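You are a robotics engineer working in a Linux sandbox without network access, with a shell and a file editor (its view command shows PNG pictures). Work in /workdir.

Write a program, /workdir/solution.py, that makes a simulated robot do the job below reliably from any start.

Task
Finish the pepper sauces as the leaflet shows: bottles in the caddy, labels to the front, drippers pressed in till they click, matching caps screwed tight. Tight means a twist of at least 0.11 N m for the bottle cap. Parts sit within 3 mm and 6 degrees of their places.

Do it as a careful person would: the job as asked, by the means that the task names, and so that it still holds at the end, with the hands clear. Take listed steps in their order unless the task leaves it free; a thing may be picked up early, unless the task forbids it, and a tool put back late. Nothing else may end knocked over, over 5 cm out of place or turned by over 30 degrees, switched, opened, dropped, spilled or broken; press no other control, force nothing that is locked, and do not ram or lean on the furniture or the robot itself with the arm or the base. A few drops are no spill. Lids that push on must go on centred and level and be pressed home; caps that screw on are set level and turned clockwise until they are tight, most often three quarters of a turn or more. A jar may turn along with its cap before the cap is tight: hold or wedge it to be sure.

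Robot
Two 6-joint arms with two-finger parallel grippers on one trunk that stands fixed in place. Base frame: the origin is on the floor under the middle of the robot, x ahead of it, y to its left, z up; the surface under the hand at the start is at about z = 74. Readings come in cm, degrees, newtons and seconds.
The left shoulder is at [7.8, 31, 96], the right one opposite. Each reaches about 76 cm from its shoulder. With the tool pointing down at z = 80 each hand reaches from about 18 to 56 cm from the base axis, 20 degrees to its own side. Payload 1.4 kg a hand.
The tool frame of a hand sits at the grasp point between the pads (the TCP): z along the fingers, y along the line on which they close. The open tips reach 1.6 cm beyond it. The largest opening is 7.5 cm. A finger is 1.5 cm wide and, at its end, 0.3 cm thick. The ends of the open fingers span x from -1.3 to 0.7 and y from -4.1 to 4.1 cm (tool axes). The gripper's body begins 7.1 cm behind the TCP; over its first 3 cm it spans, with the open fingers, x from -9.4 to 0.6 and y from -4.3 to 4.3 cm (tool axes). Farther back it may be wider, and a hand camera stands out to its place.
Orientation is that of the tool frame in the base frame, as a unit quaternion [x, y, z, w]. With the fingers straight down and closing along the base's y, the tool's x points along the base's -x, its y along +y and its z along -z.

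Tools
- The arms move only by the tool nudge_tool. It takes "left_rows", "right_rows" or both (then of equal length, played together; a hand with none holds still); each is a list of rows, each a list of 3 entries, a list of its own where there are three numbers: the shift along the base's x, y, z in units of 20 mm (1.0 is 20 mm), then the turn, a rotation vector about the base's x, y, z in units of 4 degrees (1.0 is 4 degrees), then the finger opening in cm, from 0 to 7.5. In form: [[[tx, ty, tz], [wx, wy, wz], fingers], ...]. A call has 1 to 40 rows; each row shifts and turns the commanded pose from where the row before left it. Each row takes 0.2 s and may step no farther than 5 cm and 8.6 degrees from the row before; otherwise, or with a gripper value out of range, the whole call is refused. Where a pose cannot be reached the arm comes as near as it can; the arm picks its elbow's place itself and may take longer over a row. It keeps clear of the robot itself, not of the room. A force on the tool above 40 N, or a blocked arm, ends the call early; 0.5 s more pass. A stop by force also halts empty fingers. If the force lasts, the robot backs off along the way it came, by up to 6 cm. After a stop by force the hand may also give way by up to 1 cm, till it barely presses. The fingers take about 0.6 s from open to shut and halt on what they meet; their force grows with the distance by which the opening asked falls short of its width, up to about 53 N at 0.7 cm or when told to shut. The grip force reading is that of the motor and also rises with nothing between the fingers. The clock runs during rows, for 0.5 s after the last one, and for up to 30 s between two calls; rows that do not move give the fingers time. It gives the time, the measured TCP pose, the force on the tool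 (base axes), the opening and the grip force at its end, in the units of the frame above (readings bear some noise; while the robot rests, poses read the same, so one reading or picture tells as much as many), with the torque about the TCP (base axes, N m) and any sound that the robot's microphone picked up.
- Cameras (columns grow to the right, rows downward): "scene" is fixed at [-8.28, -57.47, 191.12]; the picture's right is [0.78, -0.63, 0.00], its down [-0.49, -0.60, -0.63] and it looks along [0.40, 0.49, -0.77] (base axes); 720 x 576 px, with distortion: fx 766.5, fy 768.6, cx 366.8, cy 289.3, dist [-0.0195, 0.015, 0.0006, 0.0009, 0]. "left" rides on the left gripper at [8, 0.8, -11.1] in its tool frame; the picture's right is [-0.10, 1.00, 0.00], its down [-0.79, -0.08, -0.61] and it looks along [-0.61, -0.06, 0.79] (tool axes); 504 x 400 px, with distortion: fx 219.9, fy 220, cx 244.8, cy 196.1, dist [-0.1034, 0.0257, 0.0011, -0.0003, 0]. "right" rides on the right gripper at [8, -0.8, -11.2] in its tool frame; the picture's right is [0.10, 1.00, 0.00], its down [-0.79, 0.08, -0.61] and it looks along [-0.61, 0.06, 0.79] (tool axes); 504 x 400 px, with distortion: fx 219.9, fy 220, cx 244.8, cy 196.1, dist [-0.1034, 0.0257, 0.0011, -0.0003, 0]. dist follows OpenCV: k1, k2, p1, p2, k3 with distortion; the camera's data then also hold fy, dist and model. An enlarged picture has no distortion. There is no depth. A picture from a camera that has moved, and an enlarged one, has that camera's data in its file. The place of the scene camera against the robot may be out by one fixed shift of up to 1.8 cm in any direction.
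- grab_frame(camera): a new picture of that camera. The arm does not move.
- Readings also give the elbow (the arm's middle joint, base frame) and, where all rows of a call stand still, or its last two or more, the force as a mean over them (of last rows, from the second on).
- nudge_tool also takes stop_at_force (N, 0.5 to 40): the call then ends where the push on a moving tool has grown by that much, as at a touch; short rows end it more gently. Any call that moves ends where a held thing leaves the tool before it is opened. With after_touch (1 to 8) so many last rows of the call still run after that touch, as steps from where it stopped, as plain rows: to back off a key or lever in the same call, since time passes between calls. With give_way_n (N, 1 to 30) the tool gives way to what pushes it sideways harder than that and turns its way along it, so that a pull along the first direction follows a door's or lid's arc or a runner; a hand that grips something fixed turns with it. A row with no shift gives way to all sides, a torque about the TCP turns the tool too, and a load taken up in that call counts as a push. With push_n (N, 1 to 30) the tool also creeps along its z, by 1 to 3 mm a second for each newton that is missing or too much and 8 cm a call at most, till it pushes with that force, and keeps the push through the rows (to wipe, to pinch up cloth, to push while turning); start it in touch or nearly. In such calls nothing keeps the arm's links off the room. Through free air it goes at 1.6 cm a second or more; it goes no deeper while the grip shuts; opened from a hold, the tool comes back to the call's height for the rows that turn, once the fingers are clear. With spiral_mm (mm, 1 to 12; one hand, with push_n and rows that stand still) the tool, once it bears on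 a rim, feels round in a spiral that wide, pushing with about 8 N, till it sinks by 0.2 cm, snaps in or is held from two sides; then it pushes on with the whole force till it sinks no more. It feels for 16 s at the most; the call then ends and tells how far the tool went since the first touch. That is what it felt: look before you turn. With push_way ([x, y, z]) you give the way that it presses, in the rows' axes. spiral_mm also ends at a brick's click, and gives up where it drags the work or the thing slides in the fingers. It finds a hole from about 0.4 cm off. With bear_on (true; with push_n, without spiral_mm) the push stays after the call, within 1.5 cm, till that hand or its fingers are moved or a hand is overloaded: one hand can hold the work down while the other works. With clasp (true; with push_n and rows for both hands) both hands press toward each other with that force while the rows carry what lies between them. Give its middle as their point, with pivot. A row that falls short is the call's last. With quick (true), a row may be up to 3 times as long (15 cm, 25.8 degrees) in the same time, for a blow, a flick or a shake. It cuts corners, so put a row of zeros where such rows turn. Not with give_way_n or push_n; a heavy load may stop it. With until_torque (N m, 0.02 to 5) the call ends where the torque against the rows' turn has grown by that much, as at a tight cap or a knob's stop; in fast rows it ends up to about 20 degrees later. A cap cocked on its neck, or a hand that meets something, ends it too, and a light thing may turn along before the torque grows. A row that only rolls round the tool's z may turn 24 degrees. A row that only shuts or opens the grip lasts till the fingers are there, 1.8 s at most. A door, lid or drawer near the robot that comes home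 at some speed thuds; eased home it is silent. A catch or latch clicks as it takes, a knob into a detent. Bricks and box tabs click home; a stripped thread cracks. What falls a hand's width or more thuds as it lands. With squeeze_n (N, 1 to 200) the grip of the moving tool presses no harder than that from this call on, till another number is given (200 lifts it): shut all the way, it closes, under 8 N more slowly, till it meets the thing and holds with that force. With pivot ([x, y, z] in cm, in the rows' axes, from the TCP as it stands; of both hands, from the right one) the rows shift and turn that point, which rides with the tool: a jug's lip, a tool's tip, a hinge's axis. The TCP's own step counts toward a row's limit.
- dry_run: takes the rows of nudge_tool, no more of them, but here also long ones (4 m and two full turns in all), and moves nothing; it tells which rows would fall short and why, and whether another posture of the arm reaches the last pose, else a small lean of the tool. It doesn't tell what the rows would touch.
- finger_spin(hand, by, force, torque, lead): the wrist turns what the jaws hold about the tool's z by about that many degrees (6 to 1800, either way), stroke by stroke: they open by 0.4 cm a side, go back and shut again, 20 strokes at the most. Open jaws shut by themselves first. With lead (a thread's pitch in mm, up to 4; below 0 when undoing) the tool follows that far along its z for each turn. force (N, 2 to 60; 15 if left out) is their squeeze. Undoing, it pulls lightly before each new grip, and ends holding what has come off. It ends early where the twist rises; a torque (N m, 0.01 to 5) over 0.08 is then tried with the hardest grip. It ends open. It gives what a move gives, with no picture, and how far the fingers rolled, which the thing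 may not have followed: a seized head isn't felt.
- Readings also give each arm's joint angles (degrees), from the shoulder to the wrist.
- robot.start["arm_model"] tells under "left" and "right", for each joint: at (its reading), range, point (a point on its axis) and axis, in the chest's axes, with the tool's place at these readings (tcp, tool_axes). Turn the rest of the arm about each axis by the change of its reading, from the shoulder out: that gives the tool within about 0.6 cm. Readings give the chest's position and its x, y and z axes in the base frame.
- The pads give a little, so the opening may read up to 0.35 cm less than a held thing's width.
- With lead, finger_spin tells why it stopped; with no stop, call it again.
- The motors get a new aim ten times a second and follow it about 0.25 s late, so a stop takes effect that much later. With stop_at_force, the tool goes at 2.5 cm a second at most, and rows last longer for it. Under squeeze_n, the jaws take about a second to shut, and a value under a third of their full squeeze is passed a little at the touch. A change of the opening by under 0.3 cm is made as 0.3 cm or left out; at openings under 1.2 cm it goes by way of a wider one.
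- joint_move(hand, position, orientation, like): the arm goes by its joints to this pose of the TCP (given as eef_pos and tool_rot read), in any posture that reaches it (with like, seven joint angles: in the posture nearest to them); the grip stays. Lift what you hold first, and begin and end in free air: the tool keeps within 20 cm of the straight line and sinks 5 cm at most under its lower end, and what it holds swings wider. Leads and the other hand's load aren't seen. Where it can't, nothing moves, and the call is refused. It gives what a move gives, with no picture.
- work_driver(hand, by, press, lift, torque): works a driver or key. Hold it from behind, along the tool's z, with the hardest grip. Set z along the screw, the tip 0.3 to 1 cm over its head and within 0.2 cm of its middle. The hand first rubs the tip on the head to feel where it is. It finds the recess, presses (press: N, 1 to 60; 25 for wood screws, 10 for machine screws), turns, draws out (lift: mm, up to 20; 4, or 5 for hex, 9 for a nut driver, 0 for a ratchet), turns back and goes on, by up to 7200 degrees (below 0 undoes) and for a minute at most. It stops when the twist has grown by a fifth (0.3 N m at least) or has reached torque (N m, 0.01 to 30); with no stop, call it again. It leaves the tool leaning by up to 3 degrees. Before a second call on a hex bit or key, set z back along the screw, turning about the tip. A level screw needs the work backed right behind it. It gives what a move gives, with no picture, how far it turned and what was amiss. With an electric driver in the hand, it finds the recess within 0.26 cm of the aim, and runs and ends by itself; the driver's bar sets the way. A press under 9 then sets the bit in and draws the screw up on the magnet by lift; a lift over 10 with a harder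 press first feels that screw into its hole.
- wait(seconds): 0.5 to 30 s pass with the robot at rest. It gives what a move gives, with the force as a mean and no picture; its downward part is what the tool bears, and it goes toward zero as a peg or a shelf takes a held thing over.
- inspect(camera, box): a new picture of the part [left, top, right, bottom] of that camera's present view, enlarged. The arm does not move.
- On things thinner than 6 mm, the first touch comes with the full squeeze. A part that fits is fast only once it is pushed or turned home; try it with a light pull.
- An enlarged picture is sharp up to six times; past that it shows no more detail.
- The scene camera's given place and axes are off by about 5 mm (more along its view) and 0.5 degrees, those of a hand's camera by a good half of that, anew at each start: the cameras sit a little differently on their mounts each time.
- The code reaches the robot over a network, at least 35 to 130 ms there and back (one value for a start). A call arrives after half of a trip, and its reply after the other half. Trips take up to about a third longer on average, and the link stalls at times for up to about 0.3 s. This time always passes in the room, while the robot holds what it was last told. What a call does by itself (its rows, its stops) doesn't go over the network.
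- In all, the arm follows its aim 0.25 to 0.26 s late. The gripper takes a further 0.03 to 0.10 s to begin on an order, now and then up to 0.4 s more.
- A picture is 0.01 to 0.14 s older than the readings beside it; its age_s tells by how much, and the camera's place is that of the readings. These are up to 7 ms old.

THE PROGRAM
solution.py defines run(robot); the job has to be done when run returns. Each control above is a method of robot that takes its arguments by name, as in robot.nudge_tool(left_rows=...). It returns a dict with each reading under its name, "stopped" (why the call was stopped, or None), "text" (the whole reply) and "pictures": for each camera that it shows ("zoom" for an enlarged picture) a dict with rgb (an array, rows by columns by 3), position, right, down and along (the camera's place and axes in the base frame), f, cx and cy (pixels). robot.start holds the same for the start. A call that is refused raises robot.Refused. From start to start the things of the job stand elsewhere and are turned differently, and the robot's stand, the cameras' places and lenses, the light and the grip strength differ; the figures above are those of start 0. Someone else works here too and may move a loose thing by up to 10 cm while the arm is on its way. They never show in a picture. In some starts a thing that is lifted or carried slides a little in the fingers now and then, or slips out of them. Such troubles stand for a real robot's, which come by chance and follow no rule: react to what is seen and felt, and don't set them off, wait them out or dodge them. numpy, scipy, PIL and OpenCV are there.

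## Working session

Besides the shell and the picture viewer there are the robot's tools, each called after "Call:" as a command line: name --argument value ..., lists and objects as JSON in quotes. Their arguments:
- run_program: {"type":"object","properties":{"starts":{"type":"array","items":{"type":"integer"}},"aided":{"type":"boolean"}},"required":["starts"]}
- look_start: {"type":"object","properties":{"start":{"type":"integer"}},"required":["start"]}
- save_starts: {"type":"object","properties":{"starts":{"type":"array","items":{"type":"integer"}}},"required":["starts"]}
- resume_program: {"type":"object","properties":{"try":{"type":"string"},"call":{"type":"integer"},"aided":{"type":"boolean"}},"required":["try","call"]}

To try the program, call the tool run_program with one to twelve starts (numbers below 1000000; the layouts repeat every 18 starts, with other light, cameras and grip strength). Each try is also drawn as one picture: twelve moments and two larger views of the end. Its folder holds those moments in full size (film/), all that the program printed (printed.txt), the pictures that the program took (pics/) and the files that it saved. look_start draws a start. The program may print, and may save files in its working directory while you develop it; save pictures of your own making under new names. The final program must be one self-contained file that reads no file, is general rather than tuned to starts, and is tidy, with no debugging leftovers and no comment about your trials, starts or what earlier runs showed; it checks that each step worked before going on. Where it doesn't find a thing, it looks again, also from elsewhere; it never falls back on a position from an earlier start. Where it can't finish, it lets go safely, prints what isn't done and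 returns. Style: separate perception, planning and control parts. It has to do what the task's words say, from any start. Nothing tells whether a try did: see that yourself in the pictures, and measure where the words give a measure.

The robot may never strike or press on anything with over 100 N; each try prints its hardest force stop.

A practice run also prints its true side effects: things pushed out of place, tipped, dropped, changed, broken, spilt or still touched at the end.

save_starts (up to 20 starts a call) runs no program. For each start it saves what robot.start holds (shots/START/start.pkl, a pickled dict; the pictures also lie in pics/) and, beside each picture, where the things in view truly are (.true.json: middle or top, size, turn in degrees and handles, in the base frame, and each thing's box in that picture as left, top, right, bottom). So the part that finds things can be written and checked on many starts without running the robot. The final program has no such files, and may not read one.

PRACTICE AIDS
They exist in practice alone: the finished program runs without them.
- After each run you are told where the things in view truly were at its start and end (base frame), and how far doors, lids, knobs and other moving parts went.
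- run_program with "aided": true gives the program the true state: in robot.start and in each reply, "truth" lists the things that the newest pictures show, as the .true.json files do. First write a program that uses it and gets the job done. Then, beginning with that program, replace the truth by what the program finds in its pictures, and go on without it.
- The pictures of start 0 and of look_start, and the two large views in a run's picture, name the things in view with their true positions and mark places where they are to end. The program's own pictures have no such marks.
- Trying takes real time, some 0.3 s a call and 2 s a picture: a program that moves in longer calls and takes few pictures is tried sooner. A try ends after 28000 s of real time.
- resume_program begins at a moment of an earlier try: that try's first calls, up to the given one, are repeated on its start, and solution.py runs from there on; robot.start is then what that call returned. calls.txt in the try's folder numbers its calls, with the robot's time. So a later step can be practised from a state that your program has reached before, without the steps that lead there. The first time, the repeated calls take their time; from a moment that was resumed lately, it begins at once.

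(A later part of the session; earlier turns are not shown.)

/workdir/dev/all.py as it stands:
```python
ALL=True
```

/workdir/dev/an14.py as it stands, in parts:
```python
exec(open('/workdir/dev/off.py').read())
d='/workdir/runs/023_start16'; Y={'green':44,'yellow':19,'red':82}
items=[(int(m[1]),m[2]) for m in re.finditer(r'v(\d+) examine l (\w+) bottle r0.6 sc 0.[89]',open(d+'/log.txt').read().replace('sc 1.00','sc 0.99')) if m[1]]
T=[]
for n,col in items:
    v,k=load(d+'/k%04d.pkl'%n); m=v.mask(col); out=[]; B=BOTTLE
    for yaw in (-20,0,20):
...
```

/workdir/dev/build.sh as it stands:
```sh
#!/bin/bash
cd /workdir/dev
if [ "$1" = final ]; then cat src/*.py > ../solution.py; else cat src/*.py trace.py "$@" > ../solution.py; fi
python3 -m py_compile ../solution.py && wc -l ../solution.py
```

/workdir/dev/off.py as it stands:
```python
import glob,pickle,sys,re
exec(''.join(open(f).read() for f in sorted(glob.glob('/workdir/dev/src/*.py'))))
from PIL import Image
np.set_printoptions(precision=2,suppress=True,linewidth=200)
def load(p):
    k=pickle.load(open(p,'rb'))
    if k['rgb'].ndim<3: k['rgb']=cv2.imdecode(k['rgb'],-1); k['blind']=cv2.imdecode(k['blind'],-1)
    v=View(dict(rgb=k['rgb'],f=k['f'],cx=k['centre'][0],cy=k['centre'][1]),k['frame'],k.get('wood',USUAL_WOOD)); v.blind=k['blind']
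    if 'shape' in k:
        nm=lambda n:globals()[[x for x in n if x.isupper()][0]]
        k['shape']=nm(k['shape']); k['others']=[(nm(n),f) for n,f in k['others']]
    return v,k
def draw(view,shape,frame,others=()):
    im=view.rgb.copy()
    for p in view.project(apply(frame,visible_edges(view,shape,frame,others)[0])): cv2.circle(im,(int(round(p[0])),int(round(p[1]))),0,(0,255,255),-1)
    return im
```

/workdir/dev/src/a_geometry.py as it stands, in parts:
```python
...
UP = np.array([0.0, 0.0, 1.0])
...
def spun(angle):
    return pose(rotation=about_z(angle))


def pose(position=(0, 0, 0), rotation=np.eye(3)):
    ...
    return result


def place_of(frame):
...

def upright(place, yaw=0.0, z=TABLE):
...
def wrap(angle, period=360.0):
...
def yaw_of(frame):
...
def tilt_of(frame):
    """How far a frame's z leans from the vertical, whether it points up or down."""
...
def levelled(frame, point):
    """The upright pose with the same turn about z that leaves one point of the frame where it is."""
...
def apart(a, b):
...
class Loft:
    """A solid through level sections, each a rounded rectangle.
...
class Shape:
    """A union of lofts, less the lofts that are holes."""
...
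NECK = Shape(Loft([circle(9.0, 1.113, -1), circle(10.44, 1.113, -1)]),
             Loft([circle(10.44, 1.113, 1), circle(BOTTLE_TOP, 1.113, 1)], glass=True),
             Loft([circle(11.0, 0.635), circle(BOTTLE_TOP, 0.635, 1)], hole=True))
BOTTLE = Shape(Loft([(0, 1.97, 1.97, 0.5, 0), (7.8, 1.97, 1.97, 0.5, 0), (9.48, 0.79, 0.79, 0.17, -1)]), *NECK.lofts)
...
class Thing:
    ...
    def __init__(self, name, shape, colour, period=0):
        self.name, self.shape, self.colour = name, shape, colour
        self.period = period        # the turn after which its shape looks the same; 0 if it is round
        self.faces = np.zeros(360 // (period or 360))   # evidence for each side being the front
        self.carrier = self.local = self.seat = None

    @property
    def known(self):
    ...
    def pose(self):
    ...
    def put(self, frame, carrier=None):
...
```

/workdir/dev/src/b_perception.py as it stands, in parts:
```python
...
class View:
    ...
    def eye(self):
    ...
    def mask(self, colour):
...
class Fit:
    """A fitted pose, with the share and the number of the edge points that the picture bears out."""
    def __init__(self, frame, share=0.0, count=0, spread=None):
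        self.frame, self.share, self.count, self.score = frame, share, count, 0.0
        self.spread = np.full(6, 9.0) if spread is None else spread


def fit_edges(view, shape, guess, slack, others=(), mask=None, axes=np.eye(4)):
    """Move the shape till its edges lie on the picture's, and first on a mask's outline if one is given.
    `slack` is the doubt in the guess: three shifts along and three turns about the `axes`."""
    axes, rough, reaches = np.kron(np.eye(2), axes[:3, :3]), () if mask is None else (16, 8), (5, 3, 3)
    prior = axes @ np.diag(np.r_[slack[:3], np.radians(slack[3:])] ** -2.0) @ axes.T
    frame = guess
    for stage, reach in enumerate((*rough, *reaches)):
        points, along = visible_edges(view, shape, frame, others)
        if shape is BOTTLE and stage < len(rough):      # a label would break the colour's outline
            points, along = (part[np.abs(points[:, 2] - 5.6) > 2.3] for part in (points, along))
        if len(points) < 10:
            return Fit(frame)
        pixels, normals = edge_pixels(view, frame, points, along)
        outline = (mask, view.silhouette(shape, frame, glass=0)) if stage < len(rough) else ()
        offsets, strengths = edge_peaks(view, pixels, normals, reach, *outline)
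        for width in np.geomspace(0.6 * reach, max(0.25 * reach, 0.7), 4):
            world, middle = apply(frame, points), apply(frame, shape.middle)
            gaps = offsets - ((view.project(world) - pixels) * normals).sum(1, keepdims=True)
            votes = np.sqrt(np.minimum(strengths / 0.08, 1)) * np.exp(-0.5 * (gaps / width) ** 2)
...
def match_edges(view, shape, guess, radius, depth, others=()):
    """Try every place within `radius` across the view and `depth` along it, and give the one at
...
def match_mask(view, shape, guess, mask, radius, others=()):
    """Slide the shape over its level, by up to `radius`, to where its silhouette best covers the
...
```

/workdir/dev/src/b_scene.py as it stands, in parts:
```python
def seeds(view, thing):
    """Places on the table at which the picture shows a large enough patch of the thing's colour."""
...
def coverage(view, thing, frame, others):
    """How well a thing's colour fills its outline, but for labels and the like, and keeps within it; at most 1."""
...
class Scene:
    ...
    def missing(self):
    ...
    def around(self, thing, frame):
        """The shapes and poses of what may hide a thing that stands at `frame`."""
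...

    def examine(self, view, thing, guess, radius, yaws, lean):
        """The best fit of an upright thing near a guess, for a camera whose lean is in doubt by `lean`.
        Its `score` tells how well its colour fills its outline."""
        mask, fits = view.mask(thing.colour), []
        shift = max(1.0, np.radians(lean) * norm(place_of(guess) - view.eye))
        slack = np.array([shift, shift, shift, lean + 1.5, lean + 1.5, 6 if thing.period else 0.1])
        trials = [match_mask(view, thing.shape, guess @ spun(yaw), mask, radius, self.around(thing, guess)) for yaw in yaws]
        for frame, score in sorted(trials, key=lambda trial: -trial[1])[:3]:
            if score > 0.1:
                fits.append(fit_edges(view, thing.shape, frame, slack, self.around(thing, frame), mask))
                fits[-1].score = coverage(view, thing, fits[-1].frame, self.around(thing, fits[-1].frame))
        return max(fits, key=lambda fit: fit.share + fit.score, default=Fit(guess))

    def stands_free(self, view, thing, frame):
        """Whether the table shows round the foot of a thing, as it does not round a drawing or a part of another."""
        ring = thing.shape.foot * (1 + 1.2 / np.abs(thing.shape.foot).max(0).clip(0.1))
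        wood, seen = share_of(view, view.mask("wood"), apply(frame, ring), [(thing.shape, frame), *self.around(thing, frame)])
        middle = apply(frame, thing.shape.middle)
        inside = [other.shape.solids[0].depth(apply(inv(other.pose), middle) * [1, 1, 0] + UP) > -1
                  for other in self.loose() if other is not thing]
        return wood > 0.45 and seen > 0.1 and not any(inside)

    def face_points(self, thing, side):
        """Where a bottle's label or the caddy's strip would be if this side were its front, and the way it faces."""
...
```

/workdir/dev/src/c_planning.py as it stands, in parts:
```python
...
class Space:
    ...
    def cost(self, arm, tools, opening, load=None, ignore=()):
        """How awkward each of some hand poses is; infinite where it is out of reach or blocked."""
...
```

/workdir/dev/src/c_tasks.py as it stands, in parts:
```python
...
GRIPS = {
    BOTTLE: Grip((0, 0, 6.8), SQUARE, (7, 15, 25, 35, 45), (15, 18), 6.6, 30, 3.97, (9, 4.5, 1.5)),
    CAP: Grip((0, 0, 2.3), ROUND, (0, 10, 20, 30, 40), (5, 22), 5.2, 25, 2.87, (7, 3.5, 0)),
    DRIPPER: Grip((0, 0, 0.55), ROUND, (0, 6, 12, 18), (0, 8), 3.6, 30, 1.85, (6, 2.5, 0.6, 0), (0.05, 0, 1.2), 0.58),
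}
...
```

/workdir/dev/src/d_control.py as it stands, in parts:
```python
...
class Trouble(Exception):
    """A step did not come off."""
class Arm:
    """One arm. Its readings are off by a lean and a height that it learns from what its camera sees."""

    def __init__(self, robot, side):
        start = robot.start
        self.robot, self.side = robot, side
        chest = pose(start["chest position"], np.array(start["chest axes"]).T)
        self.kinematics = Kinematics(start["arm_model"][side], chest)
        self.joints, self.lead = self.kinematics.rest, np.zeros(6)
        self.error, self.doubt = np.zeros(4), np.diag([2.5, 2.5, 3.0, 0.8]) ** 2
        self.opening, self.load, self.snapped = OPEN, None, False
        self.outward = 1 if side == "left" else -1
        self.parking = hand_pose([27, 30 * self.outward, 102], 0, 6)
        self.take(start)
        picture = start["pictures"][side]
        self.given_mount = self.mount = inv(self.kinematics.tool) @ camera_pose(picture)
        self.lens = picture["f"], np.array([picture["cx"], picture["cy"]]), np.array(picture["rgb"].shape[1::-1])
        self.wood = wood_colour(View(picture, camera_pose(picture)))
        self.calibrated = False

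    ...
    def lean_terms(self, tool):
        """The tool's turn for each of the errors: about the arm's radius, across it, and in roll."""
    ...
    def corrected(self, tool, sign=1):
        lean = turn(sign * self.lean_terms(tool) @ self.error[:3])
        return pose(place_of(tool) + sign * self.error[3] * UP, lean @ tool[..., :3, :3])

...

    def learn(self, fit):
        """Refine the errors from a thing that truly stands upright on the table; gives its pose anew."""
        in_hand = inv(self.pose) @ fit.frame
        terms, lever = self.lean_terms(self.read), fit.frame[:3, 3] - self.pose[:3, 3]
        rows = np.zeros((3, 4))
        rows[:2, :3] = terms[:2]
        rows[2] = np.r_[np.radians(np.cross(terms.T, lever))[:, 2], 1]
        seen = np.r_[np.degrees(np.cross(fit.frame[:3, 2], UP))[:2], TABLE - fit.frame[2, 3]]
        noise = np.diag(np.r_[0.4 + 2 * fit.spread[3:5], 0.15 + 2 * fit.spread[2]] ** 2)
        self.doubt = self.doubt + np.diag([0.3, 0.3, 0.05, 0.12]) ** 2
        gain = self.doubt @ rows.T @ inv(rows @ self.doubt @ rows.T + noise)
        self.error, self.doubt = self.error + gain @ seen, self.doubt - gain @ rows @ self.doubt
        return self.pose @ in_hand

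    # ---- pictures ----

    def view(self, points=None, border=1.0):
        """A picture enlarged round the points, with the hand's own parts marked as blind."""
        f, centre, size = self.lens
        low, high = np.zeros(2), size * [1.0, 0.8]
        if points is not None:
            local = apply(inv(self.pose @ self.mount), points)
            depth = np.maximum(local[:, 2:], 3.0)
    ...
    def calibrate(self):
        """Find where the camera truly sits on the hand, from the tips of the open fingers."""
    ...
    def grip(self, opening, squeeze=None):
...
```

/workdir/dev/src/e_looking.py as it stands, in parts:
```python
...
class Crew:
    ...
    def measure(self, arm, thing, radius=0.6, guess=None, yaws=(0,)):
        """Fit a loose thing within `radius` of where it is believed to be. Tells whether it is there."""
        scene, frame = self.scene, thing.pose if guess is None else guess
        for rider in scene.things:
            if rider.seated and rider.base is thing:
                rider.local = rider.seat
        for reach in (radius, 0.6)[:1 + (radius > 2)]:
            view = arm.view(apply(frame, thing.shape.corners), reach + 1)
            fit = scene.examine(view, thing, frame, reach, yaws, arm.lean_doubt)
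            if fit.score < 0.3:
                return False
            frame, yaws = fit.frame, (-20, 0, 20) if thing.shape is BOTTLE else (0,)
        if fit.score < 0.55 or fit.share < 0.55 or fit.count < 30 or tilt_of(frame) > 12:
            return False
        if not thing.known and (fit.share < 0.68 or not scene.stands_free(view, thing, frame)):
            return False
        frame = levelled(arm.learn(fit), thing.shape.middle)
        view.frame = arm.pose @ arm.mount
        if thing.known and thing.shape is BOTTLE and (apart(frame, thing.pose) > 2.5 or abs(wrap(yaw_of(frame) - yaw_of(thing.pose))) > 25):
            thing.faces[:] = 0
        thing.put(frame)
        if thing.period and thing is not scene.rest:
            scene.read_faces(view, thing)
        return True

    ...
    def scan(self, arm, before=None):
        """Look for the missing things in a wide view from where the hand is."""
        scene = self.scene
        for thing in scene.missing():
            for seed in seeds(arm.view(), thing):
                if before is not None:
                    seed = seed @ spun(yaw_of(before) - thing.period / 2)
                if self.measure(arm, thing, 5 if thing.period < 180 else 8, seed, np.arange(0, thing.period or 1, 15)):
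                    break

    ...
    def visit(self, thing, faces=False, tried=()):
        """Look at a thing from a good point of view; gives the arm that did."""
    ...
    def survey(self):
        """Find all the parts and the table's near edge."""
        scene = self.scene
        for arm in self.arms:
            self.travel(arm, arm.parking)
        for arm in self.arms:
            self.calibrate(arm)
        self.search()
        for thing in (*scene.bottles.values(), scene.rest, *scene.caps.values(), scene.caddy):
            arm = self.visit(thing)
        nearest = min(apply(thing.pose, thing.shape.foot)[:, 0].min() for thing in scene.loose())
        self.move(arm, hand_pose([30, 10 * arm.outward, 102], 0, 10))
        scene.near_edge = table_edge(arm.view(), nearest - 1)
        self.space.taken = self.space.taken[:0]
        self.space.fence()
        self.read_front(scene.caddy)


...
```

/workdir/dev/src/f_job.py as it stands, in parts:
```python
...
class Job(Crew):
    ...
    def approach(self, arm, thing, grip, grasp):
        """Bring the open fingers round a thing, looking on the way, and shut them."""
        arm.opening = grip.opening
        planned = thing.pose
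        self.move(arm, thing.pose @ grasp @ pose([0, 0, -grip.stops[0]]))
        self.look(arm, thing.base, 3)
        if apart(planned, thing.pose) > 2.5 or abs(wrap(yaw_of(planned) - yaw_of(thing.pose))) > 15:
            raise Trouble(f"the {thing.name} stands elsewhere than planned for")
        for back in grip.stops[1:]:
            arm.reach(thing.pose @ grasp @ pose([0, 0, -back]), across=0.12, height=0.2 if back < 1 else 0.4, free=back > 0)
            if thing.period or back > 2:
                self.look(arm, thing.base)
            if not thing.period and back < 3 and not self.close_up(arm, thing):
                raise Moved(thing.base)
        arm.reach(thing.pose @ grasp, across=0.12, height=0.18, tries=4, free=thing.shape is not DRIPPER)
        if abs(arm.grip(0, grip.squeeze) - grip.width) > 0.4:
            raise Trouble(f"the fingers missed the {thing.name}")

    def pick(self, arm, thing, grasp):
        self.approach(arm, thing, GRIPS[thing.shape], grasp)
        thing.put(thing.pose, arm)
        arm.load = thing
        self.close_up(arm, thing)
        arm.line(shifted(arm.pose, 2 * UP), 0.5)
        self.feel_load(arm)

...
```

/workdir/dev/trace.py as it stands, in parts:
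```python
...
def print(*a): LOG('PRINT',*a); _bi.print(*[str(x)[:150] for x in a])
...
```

View /tmp/m.png

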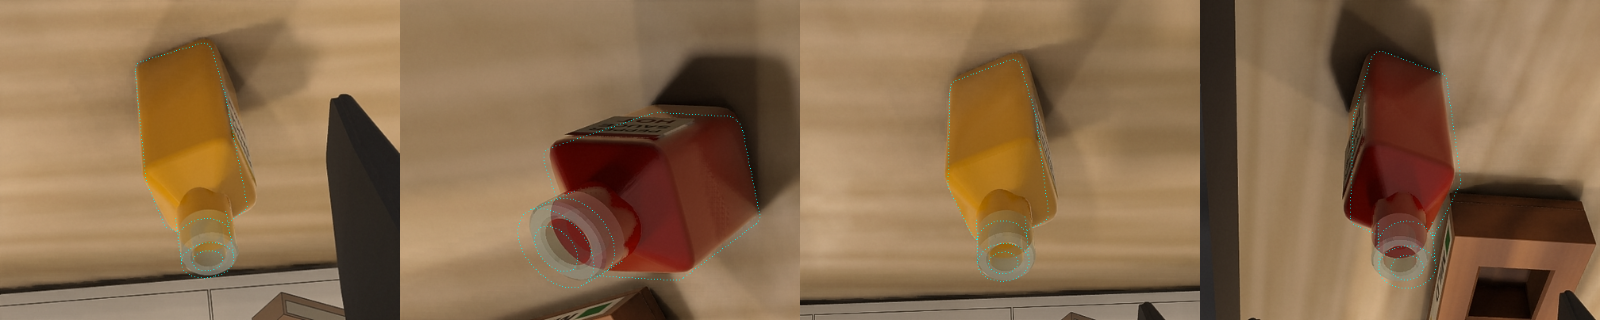

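```bash
cd /workdir/dev; python3 - <<'EOF'
p='/workdir/dev/src/b_perception.py'; s=open(p).read()
s=s.replace('''        if shape is BOTTLE and stage < len(rough):      # a label would break the colour's outline
            points, along = (part[np.abs(points[:, 2] - 5.6) > 2.3] for part in (points, along))
''','')
open(p,'w').write(s)
EOF
cat > an13.py <<'EOF'
exec(open('/workdir/dev/off.py').read())
import time
d='/workdir/runs/023_start16'; Y={'green':44,'yellow':19,'red':82}
items=[(int(m[1]),m[2]) for m in re.finditer(r'v(\d+) examine l (\w+) bottle r0.6 sc 0.[89]',open(d+'/log.txt').read().replace('sc 1.00','sc 0.99')) if m[1]]
B0=BOTTLE
B1=Shape(Loft([(0, 1.97, 1.97, 0.5, 0), (7.8, 1.97, 1.97, 0.5, 1), (9.48, 0.79, 0.79, 0.17, -1)]), *NECK.lofts)
R={}
for n,col in items:
    v,k=load(d+'/k%04d.pkl'%n); m=v.mask(col); out=[]
    if 96<=n<=99: continue
    for name,B in (('plain',B0),('crease',B1)):
        for mode,yaws in (('1',(0,)),('3',(-10,0,10))):
            t=time.time(); fits=[]
            for yaw in yaws:
                g=match_edges(v,B,levelled(k['T'],B.middle)@spun(yaw),1.,1.,k['others'])
                fits.append(fit_edges(v,B,g,np.array([1,1,1,2.5,2.5,6]),k['others']))
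            f=max(fits,key=lambda f:f.share)
            R.setdefault((name,mode),[]).append((wrap(yaw_of(f.frame)-Y[col],90),tilt_of(f.frame),f.share,time.time()-t))
for k,x in R.items():
    x=np.array(x); print(k,len(x),'yaw',np.percentile(x[:,0],[0,10,50,90,100]),'tilt',np.percentile(x[:,1],[50,90,100]),'share',np.percentile(x[:,2],[0,10,50]),x[:,3].mean().round(2))
EOF
python3 an13.py
```

```text
('plain', '1') 26 yaw [-16.25  -1.59  -0.59   0.95   1.82] tilt [0.58 1.07 1.38] share [0.64 0.8  0.88] 0.17
('plain', '3') 26 yaw [-16.25  -1.92  -0.61   0.95   1.82] tilt [0.58 1.13 1.68] share [0.73 0.82 0.88] 0.5
('crease', '1') 26 yaw [-15.8   -1.74  -0.58   1.13   2.  ] tilt [0.63 1.   1.21] share [0.73 0.73 0.83] 0.17
('crease', '3') 26 yaw [-11.18  -1.99  -0.46   1.13   2.  ] tilt [0.63 1.   1.21] share [0.73 0.75 0.83] 0.52
```

```bash
cd /workdir/dev; cat > an14.py <<'EOF'
exec(open('/workdir/dev/off.py').read())
d='/workdir/runs/023_start16'
T=[]
for n in (113,48,54,88):
    v,k=load(d+'/k%04d.pkl'%n); B=BOTTLE; out=[]; fits=[]
    for yaw in (-20,-10,0,10,20):
        g=match_edges(v,B,levelled(k['T'],B.middle)@spun(yaw),1.,1.,k['others'])
        f=fit_edges(v,B,g,np.array([1,1,1,2.5,2.5,6]),k['others']); out+=[yaw_of(f.frame),f.share]; fits.append(f)
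    f=max(fits,key=lambda f:f.share); T.append(draw(v,B,f.frame)[:396,:504]); print(n,np.array(out))
Image.fromarray(np.hstack([cv2.resize(t,(400,320)) for t in T])).save('/tmp/m.png')
EOF
python3 an14.py
```

```text
113 [54.89  0.65 64.41  0.69 81.21  0.88 81.58  0.87 87.33  0.76]
48 [ 65.36   0.65  76.49   0.75  82.51   0.9   89.77   0.72 101.21   0.66]
54 [ 1.92  0.62 18.37  0.88 18.65  0.86 20.03  0.74 40.5   0.6 ]
88 [-6.66  0.7   3.19  0.73 19.08  0.88 19.34  0.88 25.66  0.73]
```

View /tmp/m.png

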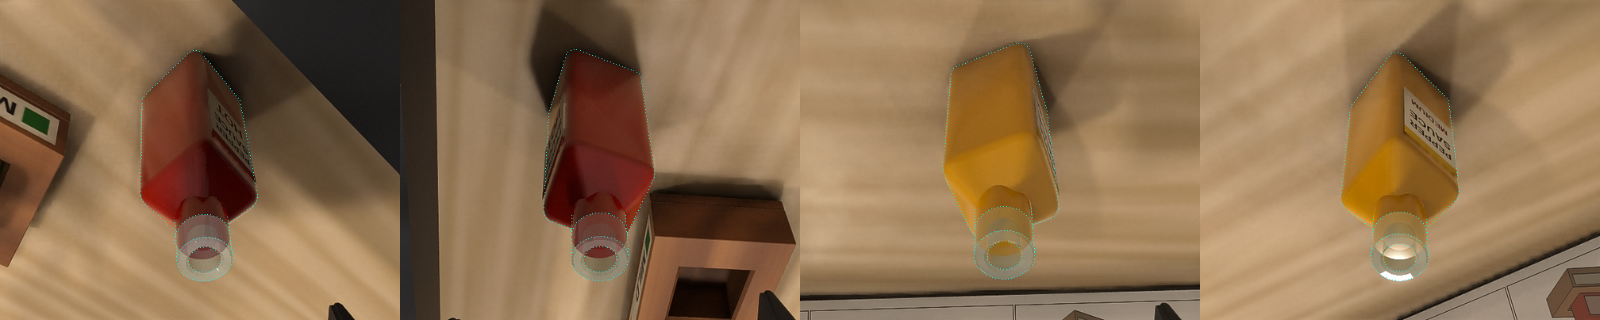

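```bash
cd /workdir/dev; cat > ed.py <<'EOF'
def sub(path,old,new,count=1):
    p='/workdir/dev/'+(path if '/' in path or path.endswith('.py') else 'src/'+path+'.py'); s=open(p).read()
    assert old in s,('missing',path,old[:60]); open(p,'w').write(s.replace(old,new) if count==0 else s.replace(old,new,count))
def between(path,a,b,new):
    p='/workdir/dev/'+(path if path.endswith('.py') else 'src/'+path+'.py'); s=open(p).read()
    i=s.index(a); j=s.index(b,i+1) if b else len(s); open(p,'w').write(s[:i]+new+s[j:])
EOF
python3 - <<'EOF'
exec(open('/workdir/dev/ed.py').read())
between('b_scene','    def examine(','    def stands_free','''    def examine(self, view, thing, guess, radius, yaws, lean):
        """The best fit of an upright thing near a guess, for a camera whose lean is in doubt by `lean`.
        Its `score` tells how well its colour fills its outline."""
        shape, mask = thing.shape, view.mask(thing.colour)
        shift = max(1.0, np.radians(lean) * norm(place_of(guess) - view.eye))
        slack = np.array([shift, shift, shift, lean + 1.5, lean + 1.5, 6 if thing.period else 0.1])

        def fitted(frame, outline=None):
            fit = fit_edges(view, shape, frame, slack, self.around(thing, frame), outline)
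            fit.score = coverage(view, thing, fit.frame, self.around(thing, fit.frame))
            return fit

        trials = [match_mask(view, shape, guess @ spun(yaw), mask, radius, self.around(thing, guess)) for yaw in yaws]
        fits = [fitted(frame, mask) for frame, score in sorted(trials, key=lambda trial: -trial[1])[:3] if score > 0.1]
        best = max(fits, key=Fit.merit, default=Fit(guess))
        start = levelled(best.frame if radius > 2 else guess, shape.middle)
        for yaw in (0, -10, 10, -20, 20)[:5 if shape is BOTTLE else 1]:
            if best.score > 0.4 and (best.share < 0.86 or yaw == 0):
                frame = match_edges(view, shape, start @ spun(yaw), 1.0, 1.0, self.around(thing, start))
                best = max(best, fitted(frame), key=Fit.merit)
        return best

''')
sub('b_perception','''        self.spread = np.full(6, 9.0) if spread is None else spread
''','''        self.spread = np.full(6, 9.0) if spread is None else spread

    def merit(self):
        return self.share + self.score / 2
''')
sub('a_geometry','''        self.carrier = self.local = self.seat = None
''','''        self.carrier = self.local = self.seat = None
        self.doubt = 0.0            # how far off its place may be
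''')
sub('d_control','''Its readings are off by a lean and a height that it learns''','''Its readings are off by a lean and a shift that it learns''')
sub('d_control','np.zeros(4), np.diag([2.5, 2.5, 3.0, 0.8]) ** 2','np.zeros(6), np.diag([2.5, 2.5, 3.0, 1.0, 1.0, 0.8]) ** 2')
sub('d_control','sign * self.error[3] * UP','sign * self.error[3:]')
between('d_control','    def learn(','    # ---- pictures','''    def learn(self, fit, place, doubt):
        """Refine the errors from a thing that truly stands upright at `place`, give or take `doubt` sideways.
        Gives its pose anew."""
        in_hand = inv(self.pose) @ fit.frame
        terms, lever = self.lean_terms(self.read), place_of(fit.frame - self.pose)
        rows = np.block([[terms[:2], np.zeros((2, 3))], [np.radians(np.cross(terms.T, lever)).T, np.eye(3)]])
        seen = np.r_[np.degrees(np.cross(fit.frame[:3, 2], UP))[:2], place - place_of(fit.frame)]
        noise = np.diag((np.r_[0.4, 0.4, doubt, doubt, 0.15] + 2 * fit.spread[[3, 4, 0, 1, 2]]) ** 2)
        self.doubt = self.doubt + np.diag([0.3, 0.3, 0.05, 0.15, 0.15, 0.12]) ** 2
        gain = self.doubt @ rows.T @ inv(rows @ self.doubt @ rows.T + noise)
        self.error, self.doubt = self.error + gain @ seen, self.doubt - gain @ rows @ self.doubt
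        return self.pose @ in_hand

''')
between('e_looking','        frame = levelled(arm.learn(fit)','        if thing.period and thing is not scene.rest','''        stayed = thing.known and apart(frame, thing.pose) < 3.5
        if thing.shape is BOTTLE and not (stayed and abs(wrap(yaw_of(frame) - yaw_of(thing.pose))) < 25):
            thing.faces[:] = 0
        place = place_of(upright(place_of(thing.pose if stayed else frame)))
        thing.put(levelled(arm.learn(fit, place, thing.doubt if stayed else 99), thing.shape.middle))
        thing.doubt = 0.3 + 0.03 * norm(place - arm.pose[:3, 3]) + np.sqrt(arm.doubt[3, 3])
        view.frame = arm.pose @ arm.mount
''')
sub('e_looking','''            frame, yaws = fit.frame, (-20, 0, 20) if thing.shape is BOTTLE else (0,)''','''            frame, yaws = fit.frame, (0,)''')
sub('e_looking','''            if fit.score < 0.3:
''','''            if fit.score < 0.45:
''')
sub('e_looking','''        scene = self.scene
        for thing in scene.missing():
            for seed in seeds(arm.view(), thing):
''','''        view = arm.view()
        for thing in self.scene.missing():
            view.frame = arm.pose @ arm.mount
            for seed in seeds(view, thing):
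''')
sub('f_job','''        planned = thing.pose
''','')
sub('f_job','''        if apart(planned, thing.pose) > 2.5 or abs(wrap(yaw_of(planned) - yaw_of(thing.pose))) > 15:
''','''        way_in = thing.pose @ grasp @ pose(np.outer(grip.stops, -UP))
        if not np.isfinite(self.space.cost(arm, way_in, grip.opening, ignore=(thing, thing.carrier))).all():
''')
sub('f_job','''        self.approach(arm, thing, GRIPS[thing.shape], grasp)
''','''        self.approach(arm, thing, GRIPS[thing.shape], grasp)
''')
sub('f_job','''        if abs(arm.grip(0, grip.squeeze) - grip.width) > 0.4:
            raise Trouble(f"the fingers missed the {thing.name}")

    def pick''','''        if thing.shape is BOTTLE and thing.front is None:
            raise Trouble(f"the {thing.name} has been turned")
        if abs(arm.grip(0, grip.squeeze) - grip.width) > 0.4:
            raise Trouble(f"the fingers missed the {thing.name}")

    def pick''')
sub('e_looking','''            arm = self.visit(thing)
        nearest''','''            arm = self.visit(thing)
        nearest''')
EOF
cat > lg.sh <<'EOF'
#!/bin/bash
# key lines of a run's log
grep -v " examine \| close \|read_faces\| travel \|^\[[0-9]* [0-9]*s\] visit\| roll \| lower \|calibrate.*False" $1/log.txt | cut -c1-${2:-170}
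EOF
chmod +x lg.sh; ./build.sh all.py
```

```text
1853 ../solution.py
```

Call:
run_program --starts '[16]' --aided true

```text
start 16: the program ran to its end; ended at 1029 s after 720 calls; force stops 0; side effects: none; picture: runs/024_start16/film.png
truly, at the start (base frame, cm): sauce caddy middle [32.9, -1.3, 76.0], turned -83.0 degrees; pepper sauce bottle middle [44.8, 16.2, 79.9], turned 134.0 degrees; pepper sauce bottle middle [43.4, 32.8, 79.9], turned -161.0 degrees; pepper sauce bottle middle [23.2, 14.4, 79.9], turned -98.0 degrees; dripper middle [26.9, -20.2, 76.0], turned -75.0 degrees; bottle cap middle [50.7, -29.3, 75.7], turned -90.0 degrees; dripper middle [28.2, -25.0, 76.0], turned -75.0 degrees; bottle cap middle [50.1, -16.6, 75.7], turned -84.0 degrees; dripper middle [29.5, -29.8, 76.0], turned -75.0 degrees; bottle cap middle [38.0, -32.9, 75.7], turned -113.0 degrees; dripper rest middle [28.2, -25.0, 74.8], turned -75.0 degrees; measuring cup middle [25.0, -61.0, 93.6], turned -90.0 degrees; leaflet middle [66.6, -22.0, 87.3], turned 90.0 degrees; rice jar middle [36.5, -63.0, 99.2], turned -80.0 degrees
truly, at the end (base frame, cm): sauce caddy middle [32.6, -1.3, 76.0], turned -81.0 degrees; pepper sauce bottle middle [31.5, 6.2, 80.9], turned -81.0 degrees; pepper sauce bottle middle [32.7, -1.3, 80.9], turned -81.0 degrees; pepper sauce bottle middle [33.8, -8.7, 80.9], turned -82.0 degrees; dripper middle [33.8, -8.7, 87.3], turned -155.0 degrees; bottle cap middle [34.4, 21.2, 75.7], turned -36.0 degrees; dripper middle [32.7, -1.3, 87.3], turned -126.0 degrees; bottle cap middle [50.1, -16.6, 75.7], turned -84.0 degrees; dripper middle [31.5, 6.2, 87.3], turned 143.0 degrees; bottle cap middle [38.0,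 -32.9, 75.7], turned -113.0 degrees; dripper rest middle [28.5, -25.0, 74.8], turned -74.0 degrees; measuring cup middle [25.0, -61.0, 93.6], turned -90.0 degrees; rice jar middle [36.5, -63.0, 99.2], turned -80.0 degrees; leaflet middle [65.6, 26.9, 87.3], turned -90.0 degrees
CHECK FAILED dripper [-0.19  0.26 -0.23]
Starting over: the dripper did not find the neck
CHECK FAILED dripper [ 0.12 -0.19 -0.27]
Starting over: the green cap did not go over the neck
Starting over: the green cap has shifted in the hand
Starting over: the green cap did not go over the neck
Starting over: the green cap did not go over the neck
Starting over: the green cap has shifted in the hand
Starting over: the green cap did not go over the neck
Not done: screw the green cap tight; screw the yellow cap tight; screw the red cap tight
calls 720 clock 1028.5
```

```bash
cd /workdir/runs/024_start16; awk '/set_dripper green/{f=1} f' log.txt | grep -v "read_faces\|r3.0" | cut -c1-175 | sed 's/ err .*//' | head -75
```

```text
[240 332s] set_dripper green
[240 332s]     grasp 0.2 right [ 29.6 -29.7  77.3] h102 t0
[240 332s] pick right dripper 
[241 338s]     travel r [ 29.6 -29.7  83.3] h102 t0 miss [ 0.16 -0.06 -0.14]
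[243 338s]   v119 examine r dripper rest r0.6 sc 0.98 sh 1.00 n 199 at [ 28.6  -25.72  73.57] moved [-0.01  0.   -0.  ] yaw 103.1 tilt 1.5
[246 342s]   v120 examine r dripper rest r0.6 sc 0.98 sh 0.99 n 185 at [ 28.6  -25.54  73.68] moved [ 0.01  0.06 -0.06] yaw 103.4 tilt 0.8
[247 342s]   v121 close dripper  True sh 0.92 n 259 moved [-0.03  0.03 -0.01] turn [-0.6  0.2 -0. ] tilt 0.6 local [-4.96  0.02  1.59]
[250 346s]   v122 close dripper  True sh 0.92 n 280 moved [-0.05  0.13 -0.07] turn [-0.2  0.1  0. ] tilt 0.8 local [-4.82  0.03  1.52]
[252 348s]   v123 close dripper  True sh 0.91 n 281 moved [-0.03  0.03 -0.04] turn [-0.1  0.   0. ] tilt 0.9 local [-4.79  0.05  1.48]
[256 355s]     settle missed [-0.08  0.19 -0.2 ] [-0.44  0.06  0.2 ]
[257 357s]     grip (0, 30) -> 1.86 at [ 29.8 -30.3  77.3] h103 t0
[258 357s]   v124 close dripper held True sh 0.91 n 207 moved [ 0.09 -0.02  0.03] turn [ 0.3 -0.  -0.2] tilt 0.6 local [0.01 0.05 1.96]
[260 359s]   v125 close dripper held True sh 0.86 n 196 moved [0.03 0.04 0.07] turn [-0.3  0.  -0.1] tilt 0.8 local [0.04 0.05 1.93]
[260 359s] align right green bottle   
[261 368s]     travel r [32.6  6.  91.9] h-40 t1 miss [-0.09  0.16 -0.13]
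[263 368s]   v127 examine r caddy r0.6 sc 1.00 sh 0.81 n 334 at [32.71 -1.11 74.52] moved [-0.01  0.01  0.03] yaw 95.7 tilt 1.7
[266 373s]   v128 close dripper held True sh 0.87 n 153 moved [ 0.05 -0.04 -0.11] turn [0.  0.6 0. ] tilt 0.6 local [-0.01  0.05  2.04]
[266 373s]   v129 close green bottle  True sh 0.86 n 259 moved [ 0.22 -0.08 -0.22] turn [0.6 0.2 0.1] tilt 0.6 local [ 7.39 -0.21  0.78]
[266 373s]     see_neck [ 0.05 -0.35  2.63]
[272 381s]   v130 close dripper held True sh 0.84 n 159 moved [-0.02  0.01  0.03] turn [0.3 0.1 0. ] tilt 1.2 local [0.01 0.05 2.01]
[272 381s]   v131 close green bottle  True sh 0.89 n 251 moved [ 0.21 -0.13 -0.06] turn [-0.  -0.1  0.1] tilt 0.6 local [ 7.24 -0.41  0.72]
[272 381s]     see_neck [ 0.16 -0.31  1.74]
[275 384s]   v132 close dripper held True sh 0.84 n 162 moved [ 0.  0. -0.] turn [ 0.1 -0.   0. ] tilt 0.7 local [0.01 0.05 2.01]
[275 384s]   v133 close green bottle  True sh 0.88 n 257 moved [ 0.04 -0.04 -0.03] turn [-0.1 -0.1  0. ] tilt 0.5 local [ 7.19 -0.44  0.69]
[275 384s]     see_neck [ 0.04 -0.1   1.21]
[277 387s]     lower [32.49  5.89 89.32] force [-0.8 -1.2  0.7]
[278 389s]     lower [32.48  5.92 89.04] force [-2.2 -2.8  0.9]
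[279 389s]   v134 close dripper held True sh 0.86 n 181 moved [ 0.02 -0.01 -0.02] turn [-0.2 -0.3  0. ] tilt 0.6 local [-0.02  0.05  2.03]
[279 389s]   v135 close green bottle  True sh 0.87 n 226 moved [-0.04 -0.02 -0.  ] turn [-0.1 -0.2 -0.1] tilt 0.4 local [ 7.18 -0.4   0.69]
[279 389s]     see_neck [-0.    0.01  0.16]
[280 392s]     reply stopped in row 11 (right hand): the force on the tool changed by as much as was asked; the commanded pose now lies on the row's line, as far along as the 
[282 395s]     grip (3.6,) -> 3.55 at [32.4  6.  89. ] h-40 t1
[284 397s]   v136 examine r caddy r0.6 sc 1.00 sh 0.80 n 322 at [32.9  -1.15 74.48] moved [0.04 0.05 0.16] yaw 95.8 tilt 1.3
[285 397s]   v137 close dripper  True sh 0.89 n 184 moved [ 0.22 -0.24 -0.23] turn [ 0.6  0.6 -0. ] tilt 0.8 local [-0.19  0.26 11.57]
[285 397s] PRINT CHECK FAILED dripper [-0.19  0.26 -0.23]
[285 397s] set_dripper yellow
[285 397s]     grasp 0.0 right [ 28.6 -25.5  77.2] h104 t0
[285 397s] pick right dripper 
[287 408s]     travel r [ 28.6 -25.5  83.2] h104 t0 miss [0.24 0.01 0.37]
[289 408s]   v139 examine r dripper rest r0.6 sc 0.99 sh 0.98 n 164 at [ 28.44 -25.51  73.49] moved [-0.    0.02 -0.  ] yaw 103.6 tilt 0.8
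[292 413s]   v140 examine r dripper rest r0.6 sc 1.00 sh 0.99 n 154 at [ 28.46 -25.42  73.67] moved [-0.    0.08 -0.01] yaw 103.8 tilt 0.7
[293 413s]   v141 close dripper  True sh 0.91 n 257 moved [-0.07  0.11 -0.14] turn [-0.5  0.   0.1] tilt 0.5 local [0.13 0.04 1.46]
[295 415s]   v142 close dripper  True sh 0.92 n 283 moved [-0.1   0.09 -0.01] turn [-0.1  0.  -0. ] tilt 0.6 local [0.24 0.11 1.45]
[297 417s]   v143 close dripper  True sh 0.92 n 282 moved [ 0.04  0.   -0.01] turn [0. 0. 0.] tilt 0.6 local [0.23 0.07 1.43]
[299 421s]     grip (0, 30) -> 1.84 at [ 28.5 -25.3  77.1] h104 t1
[300 421s]   v144 close dripper held True sh 0.91 n 198 moved [ 0.16 -0.03 -0.1 ] turn [ 0.  -0.1 -0. ] tilt 0.6 local [0.01 0.05 1.97]
[302 424s]   v145 close dripper held True sh 0.91 n 208 moved [0.06 0.03 0.04] turn [-0.4 -0.1  0. ] tilt 1.2 local [0.02 0.05 1.96]
[302 424s] align right yellow bottle   
[303 430s]     travel r [33.  -1.2 92.4] h51 t0 miss [-0.08  0.09 -0.15]
[305 430s]   v147 examine r caddy r0.6 sc 1.00 sh 0.79 n 289 at [32.72 -1.19 73.97] moved [-0.    0.01  0.  ] yaw 95.8 tilt 0.4
[307 433s]   v148 close dripper held True sh 0.88 n 153 moved [ 0.02  0.02 -0.04] turn [-0.1  0.1  0.1] tilt 0.4 local [-0.    0.05  2.01]
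[307 433s]   v149 close yellow bottle  True sh 0.84 n 252 moved [ 0.16  0.26 -0.15] turn [0.5 0.  0.9] tilt 0.5 local [ 0.25 -0.19  0.85]
[307 433s]     see_neck [ 0.06 -0.07  2.53]
[311 438s]   v150 close dripper held True sh 0.88 n 166 moved [-0.   -0.01  0.01] turn [-0.2 -0.   0. ] tilt 0.4 local [0.01 0.05 2.  ]
[311 438s]   v151 close yellow bottle  True sh 0.84 n 250 moved [0.07 0.01 0.17] turn [ 0.2 -0.1  0.2] tilt 0.7 local [ 0.24 -0.26  1.01]
[311 438s]     see_neck [ 0.1  -0.03  1.43]
[313 440s]   v152 close dripper held True sh 0.89 n 172 moved [0.   0.   0.01] turn [ 0. -0. -0.] tilt 0.3 local [0.01 0.05 1.99]
[313 440s]   v153 close yellow bottle  True sh 0.84 n 253 moved [ 0.   -0.05 -0.1 ] turn [-0.1 -0.  -0.1] tilt 0.6 local [ 0.2  -0.26  0.91]
[313 440s]     see_neck [ 0.08 -0.05  1.44]
[325 457s]     settle missed [ 0.02 -0.03 -0.29] [0.51 0.25 0.19]
[326 458s]     lower [33.05 -1.08 90.03] force [-0.1 -1.   1. ]
[327 460s]     lower [32.91 -1.15 89.46] force [-0.2 -0.2  0.5]
[328 460s]   v154 close dripper held True sh 0.88 n 181 moved [ 0.01  0.01 -0.01] turn [ 0.2 -0.1  0.1] tilt 0.4 local [-0.    0.05  2.  ]
[328 460s]   v155 close yellow bottle  True sh 0.84 n 244 moved [ 0.02 -0.02 -0.07] turn [-0.  -0.1 -0.1] tilt 0.6 local [ 0.17 -0.28  0.83]
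[328 460s]     see_neck [0.03 0.09 0.86]
[328 460s] PRINT Starting over: the dripper did not find the neck
[328 460s] RECOVER the dripper did not find the neck ['attempt:1729', 'set_dripper:1634']
[331 465s] set_dripper yellow
[331 465s] align right yellow bottle   
[332 467s]     travel r [33.  -1.2 91.9] h51 t1 miss [0.1  0.19 0.22]
[334 467s]   v157 examine r caddy r0.6 sc 1.00 sh 0.83 n 283 at [33.07 -1.24 74.07] moved [0.02 0.02 0.02] yaw 95.4 tilt 0.7
[337 471s]   v158 close dripper held True sh 0.89 n 150 moved [ 0.    0.01 -0.01] turn [0.  0.2 0. ] tilt 1.2 local [-0.01  0.05  2.02]
[337 471s]   v159 close yellow bottle  True sh 0.83 n 259 moved [ 0.08  0.05 -0.08] turn [ 0.2 -0.   0.9] tilt 0.2 local [ 0.04 -0.09  0.92]
[337 471s]     see_neck [ 0.22 -0.17  2.81]
[343 478s]   v160 close dripper held True sh 0.88 n 165 moved [-0.01 -0.02  0.03] turn [-0.2 -0.   0.1] tilt 0.9 local [0.01 0.05 1.98]
```

```bash
cd /workdir/runs/024_start16; awk '/set_cap green/{f=1} f' log.txt | grep -v "read_faces\|r3.0" | cut -c1-175 | sed 's/ err .*//' | head -42
```

```text
[405 568s] set_cap green
[405 568s]     grasp 2.1 right [ 51.1 -29.5  76.3] h0 t30
[405 568s] pick right green cap 
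[406 575s]     travel r [ 47.6 -29.5  82.4] h0 t30 miss [0.33 0.1  0.15]
[408 575s]   v189 examine r green cap r0.6 sc 1.00 sh 0.97 n 253 at [ 51.81 -30.18  74.14] moved [-0.12  0.02  0.1 ] yaw 0.2 tilt 0.2
[411 580s]   v190 examine r green cap r0.6 sc 1.00 sh 0.96 n 247 at [ 51.78 -30.08  74.12] moved [0.01 0.06 0.05] yaw 0.2 tilt 0.4
[415 585s]   v191 close green cap  True sh 0.93 n 284 moved [-0.07  0.01 -0.04] turn [ 0.1  0.1 -0.2] tilt 0.1 local [ 51.71 -30.06  74.02]
[416 588s]     grip (0, 25) -> 2.93 at [ 51.8 -30.1  76.4] h-1 t30
[417 588s]   v192 close green cap held True sh 0.93 n 186 moved [ 0.03 -0.02 -0.01] turn [-0.1 -0.1 -0. ] tilt 0.0 local [1.21 0.01 2.03]
[419 590s]   v193 close green cap held True sh 0.92 n 185 moved [-0.02  0.01  0.02] turn [ 0.1 -0.2  0. ] tilt 0.1 local [1.22 0.01 2.01]
[419 590s] align right green bottle   
[420 599s]     travel r [32.6  6.2 92.7] h50 t30 miss [-0.18 -0.08 -0.25]
[422 599s]   v195 examine r caddy r0.6 sc 0.99 sh 0.98 n 171 at [32.66 -0.86 74.47] moved [-0.02 -0.03  0.03] yaw 96.6 tilt 0.6
[427 605s]   v196 close green cap held True sh 1.00 n 126 moved [ 0.03  0.06 -0.03] turn [0.1 0.1 0.1] tilt 0.5 local [1.17 0.03 2.07]
[427 605s]   v197 close green bottle  True sh 0.84 n 113 moved [ 0.21  0.4  -0.72] turn [ 0.3  0.6 -0.5] tilt 0.7 local [ 7.88 -0.25  0.28]
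[427 605s]     see_neck [ 0.15 -0.04  3.63]
[430 609s]   v198 close green cap held True sh 1.00 n 143 moved [-0.02 -0.03  0.01] turn [-0.   0.   0.1] tilt 0.4 local [1.19 0.02 2.05]
[430 609s]   v199 close green bottle  True sh 0.87 n 135 moved [ 0.05 -0.11  0.22] turn [ 0.1 -0.2  0.3] tilt 0.6 local [ 7.76 -0.29  0.5 ]
[430 609s]     see_neck [-0.11 -0.3   1.66]
[443 628s]     settle missed [-0.1  -0.14 -0.36] [ 0.28 -0.52  0.82]
[444 628s]   v200 close green cap held True sh 1.00 n 148 moved [-0.05 -0.05  0.01] turn [-1.8  1.6  0.2] tilt 2.9 local [1.25 0.02 2.01]
[444 628s]   v201 close green bottle  True sh 0.89 n 139 moved [-0.07 -0.15 -0.11] turn [-0.   0.3 -0.4] tilt 0.8 local [ 7.62 -0.2   0.38]
[444 628s]     see_neck [-0.12 -0.3   1.47]
[456 649s]     settle missed [0.23 0.4  0.48] [ 1.1  -1.15  1.  ]
[457 651s]     lower [32.02  6.29 89.28] force [-1.3 -2.   5. ]
[458 652s]     lower [32.2   6.53 89.11] force [ 0.2 -0.7  5.7]
[459 654s]     lower [32.24  6.6  89.01] force [-2.2 -2.6  7.5]
[460 656s]     lower [32.22  6.64 88.98] force [-1.9 -3.2  7.3]
[461 656s]   v202 close green cap held True sh 0.48 n 81 moved [-0.14 -0.14  0.33] turn [-0.6  0.6  0.1] tilt 3.3 local [1.26 0.04 1.62]
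[461 656s]   v203 close green bottle  True sh 0.86 n 130 moved [-0.07  0.09 -0.11] turn [-0.1  0.3  0.1] tilt 1.0 local [ 7.72 -0.14  0.28]
[461 656s]     see_neck [0.23 0.25 0.41]
[461 656s] PRINT Starting over: the green cap did not go over the neck
[461 656s] RECOVER the green cap did not go over the neck ['attempt:1729', 'set_cap:1654']
[464 661s] set_cap green
[464 661s] align right green bottle   
[465 662s]     travel r [32.3  6.8 92.1] h50 t33 miss [0.77 1.3  0.94]
[467 662s]   v205 examine r caddy r0.6 sc 1.00 sh 0.95 n 174 at [32.76 -0.89 74.43] moved [ 0.03  0.02 -0.03] yaw 96.2 tilt 0.5
[472 670s]   v206 close green cap held True sh 1.00 n 118 moved [ 0.12  0.15 -0.21] turn [-0.3  0.7  0.1] tilt 0.2 local [1.22 0.04 1.91]
[472 670s]   v207 close green bottle  True sh 0.86 n 116 moved [ 0.31  0.5  -0.5 ] turn [0.5 0.3 0.3] tilt 0.6 local [ 7.97 -0.37  0.5 ]
[472 670s]     see_neck [-0.   -0.16  3.22]
[478 678s]   v208 close green cap held True sh 0.99 n 135 moved [-0.03 -0.03 -0.01] turn [-0.  0. -0.] tilt 0.7 local [1.26 0.04 1.88]
[478 678s]   v209 close green bottle  True sh 0.89 n 128 moved [ 0.09 -0.14  0.1 ] turn [ 0.   0.4 -0.1] tilt 0.9 local [ 7.82 -0.44  0.6 ]
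```

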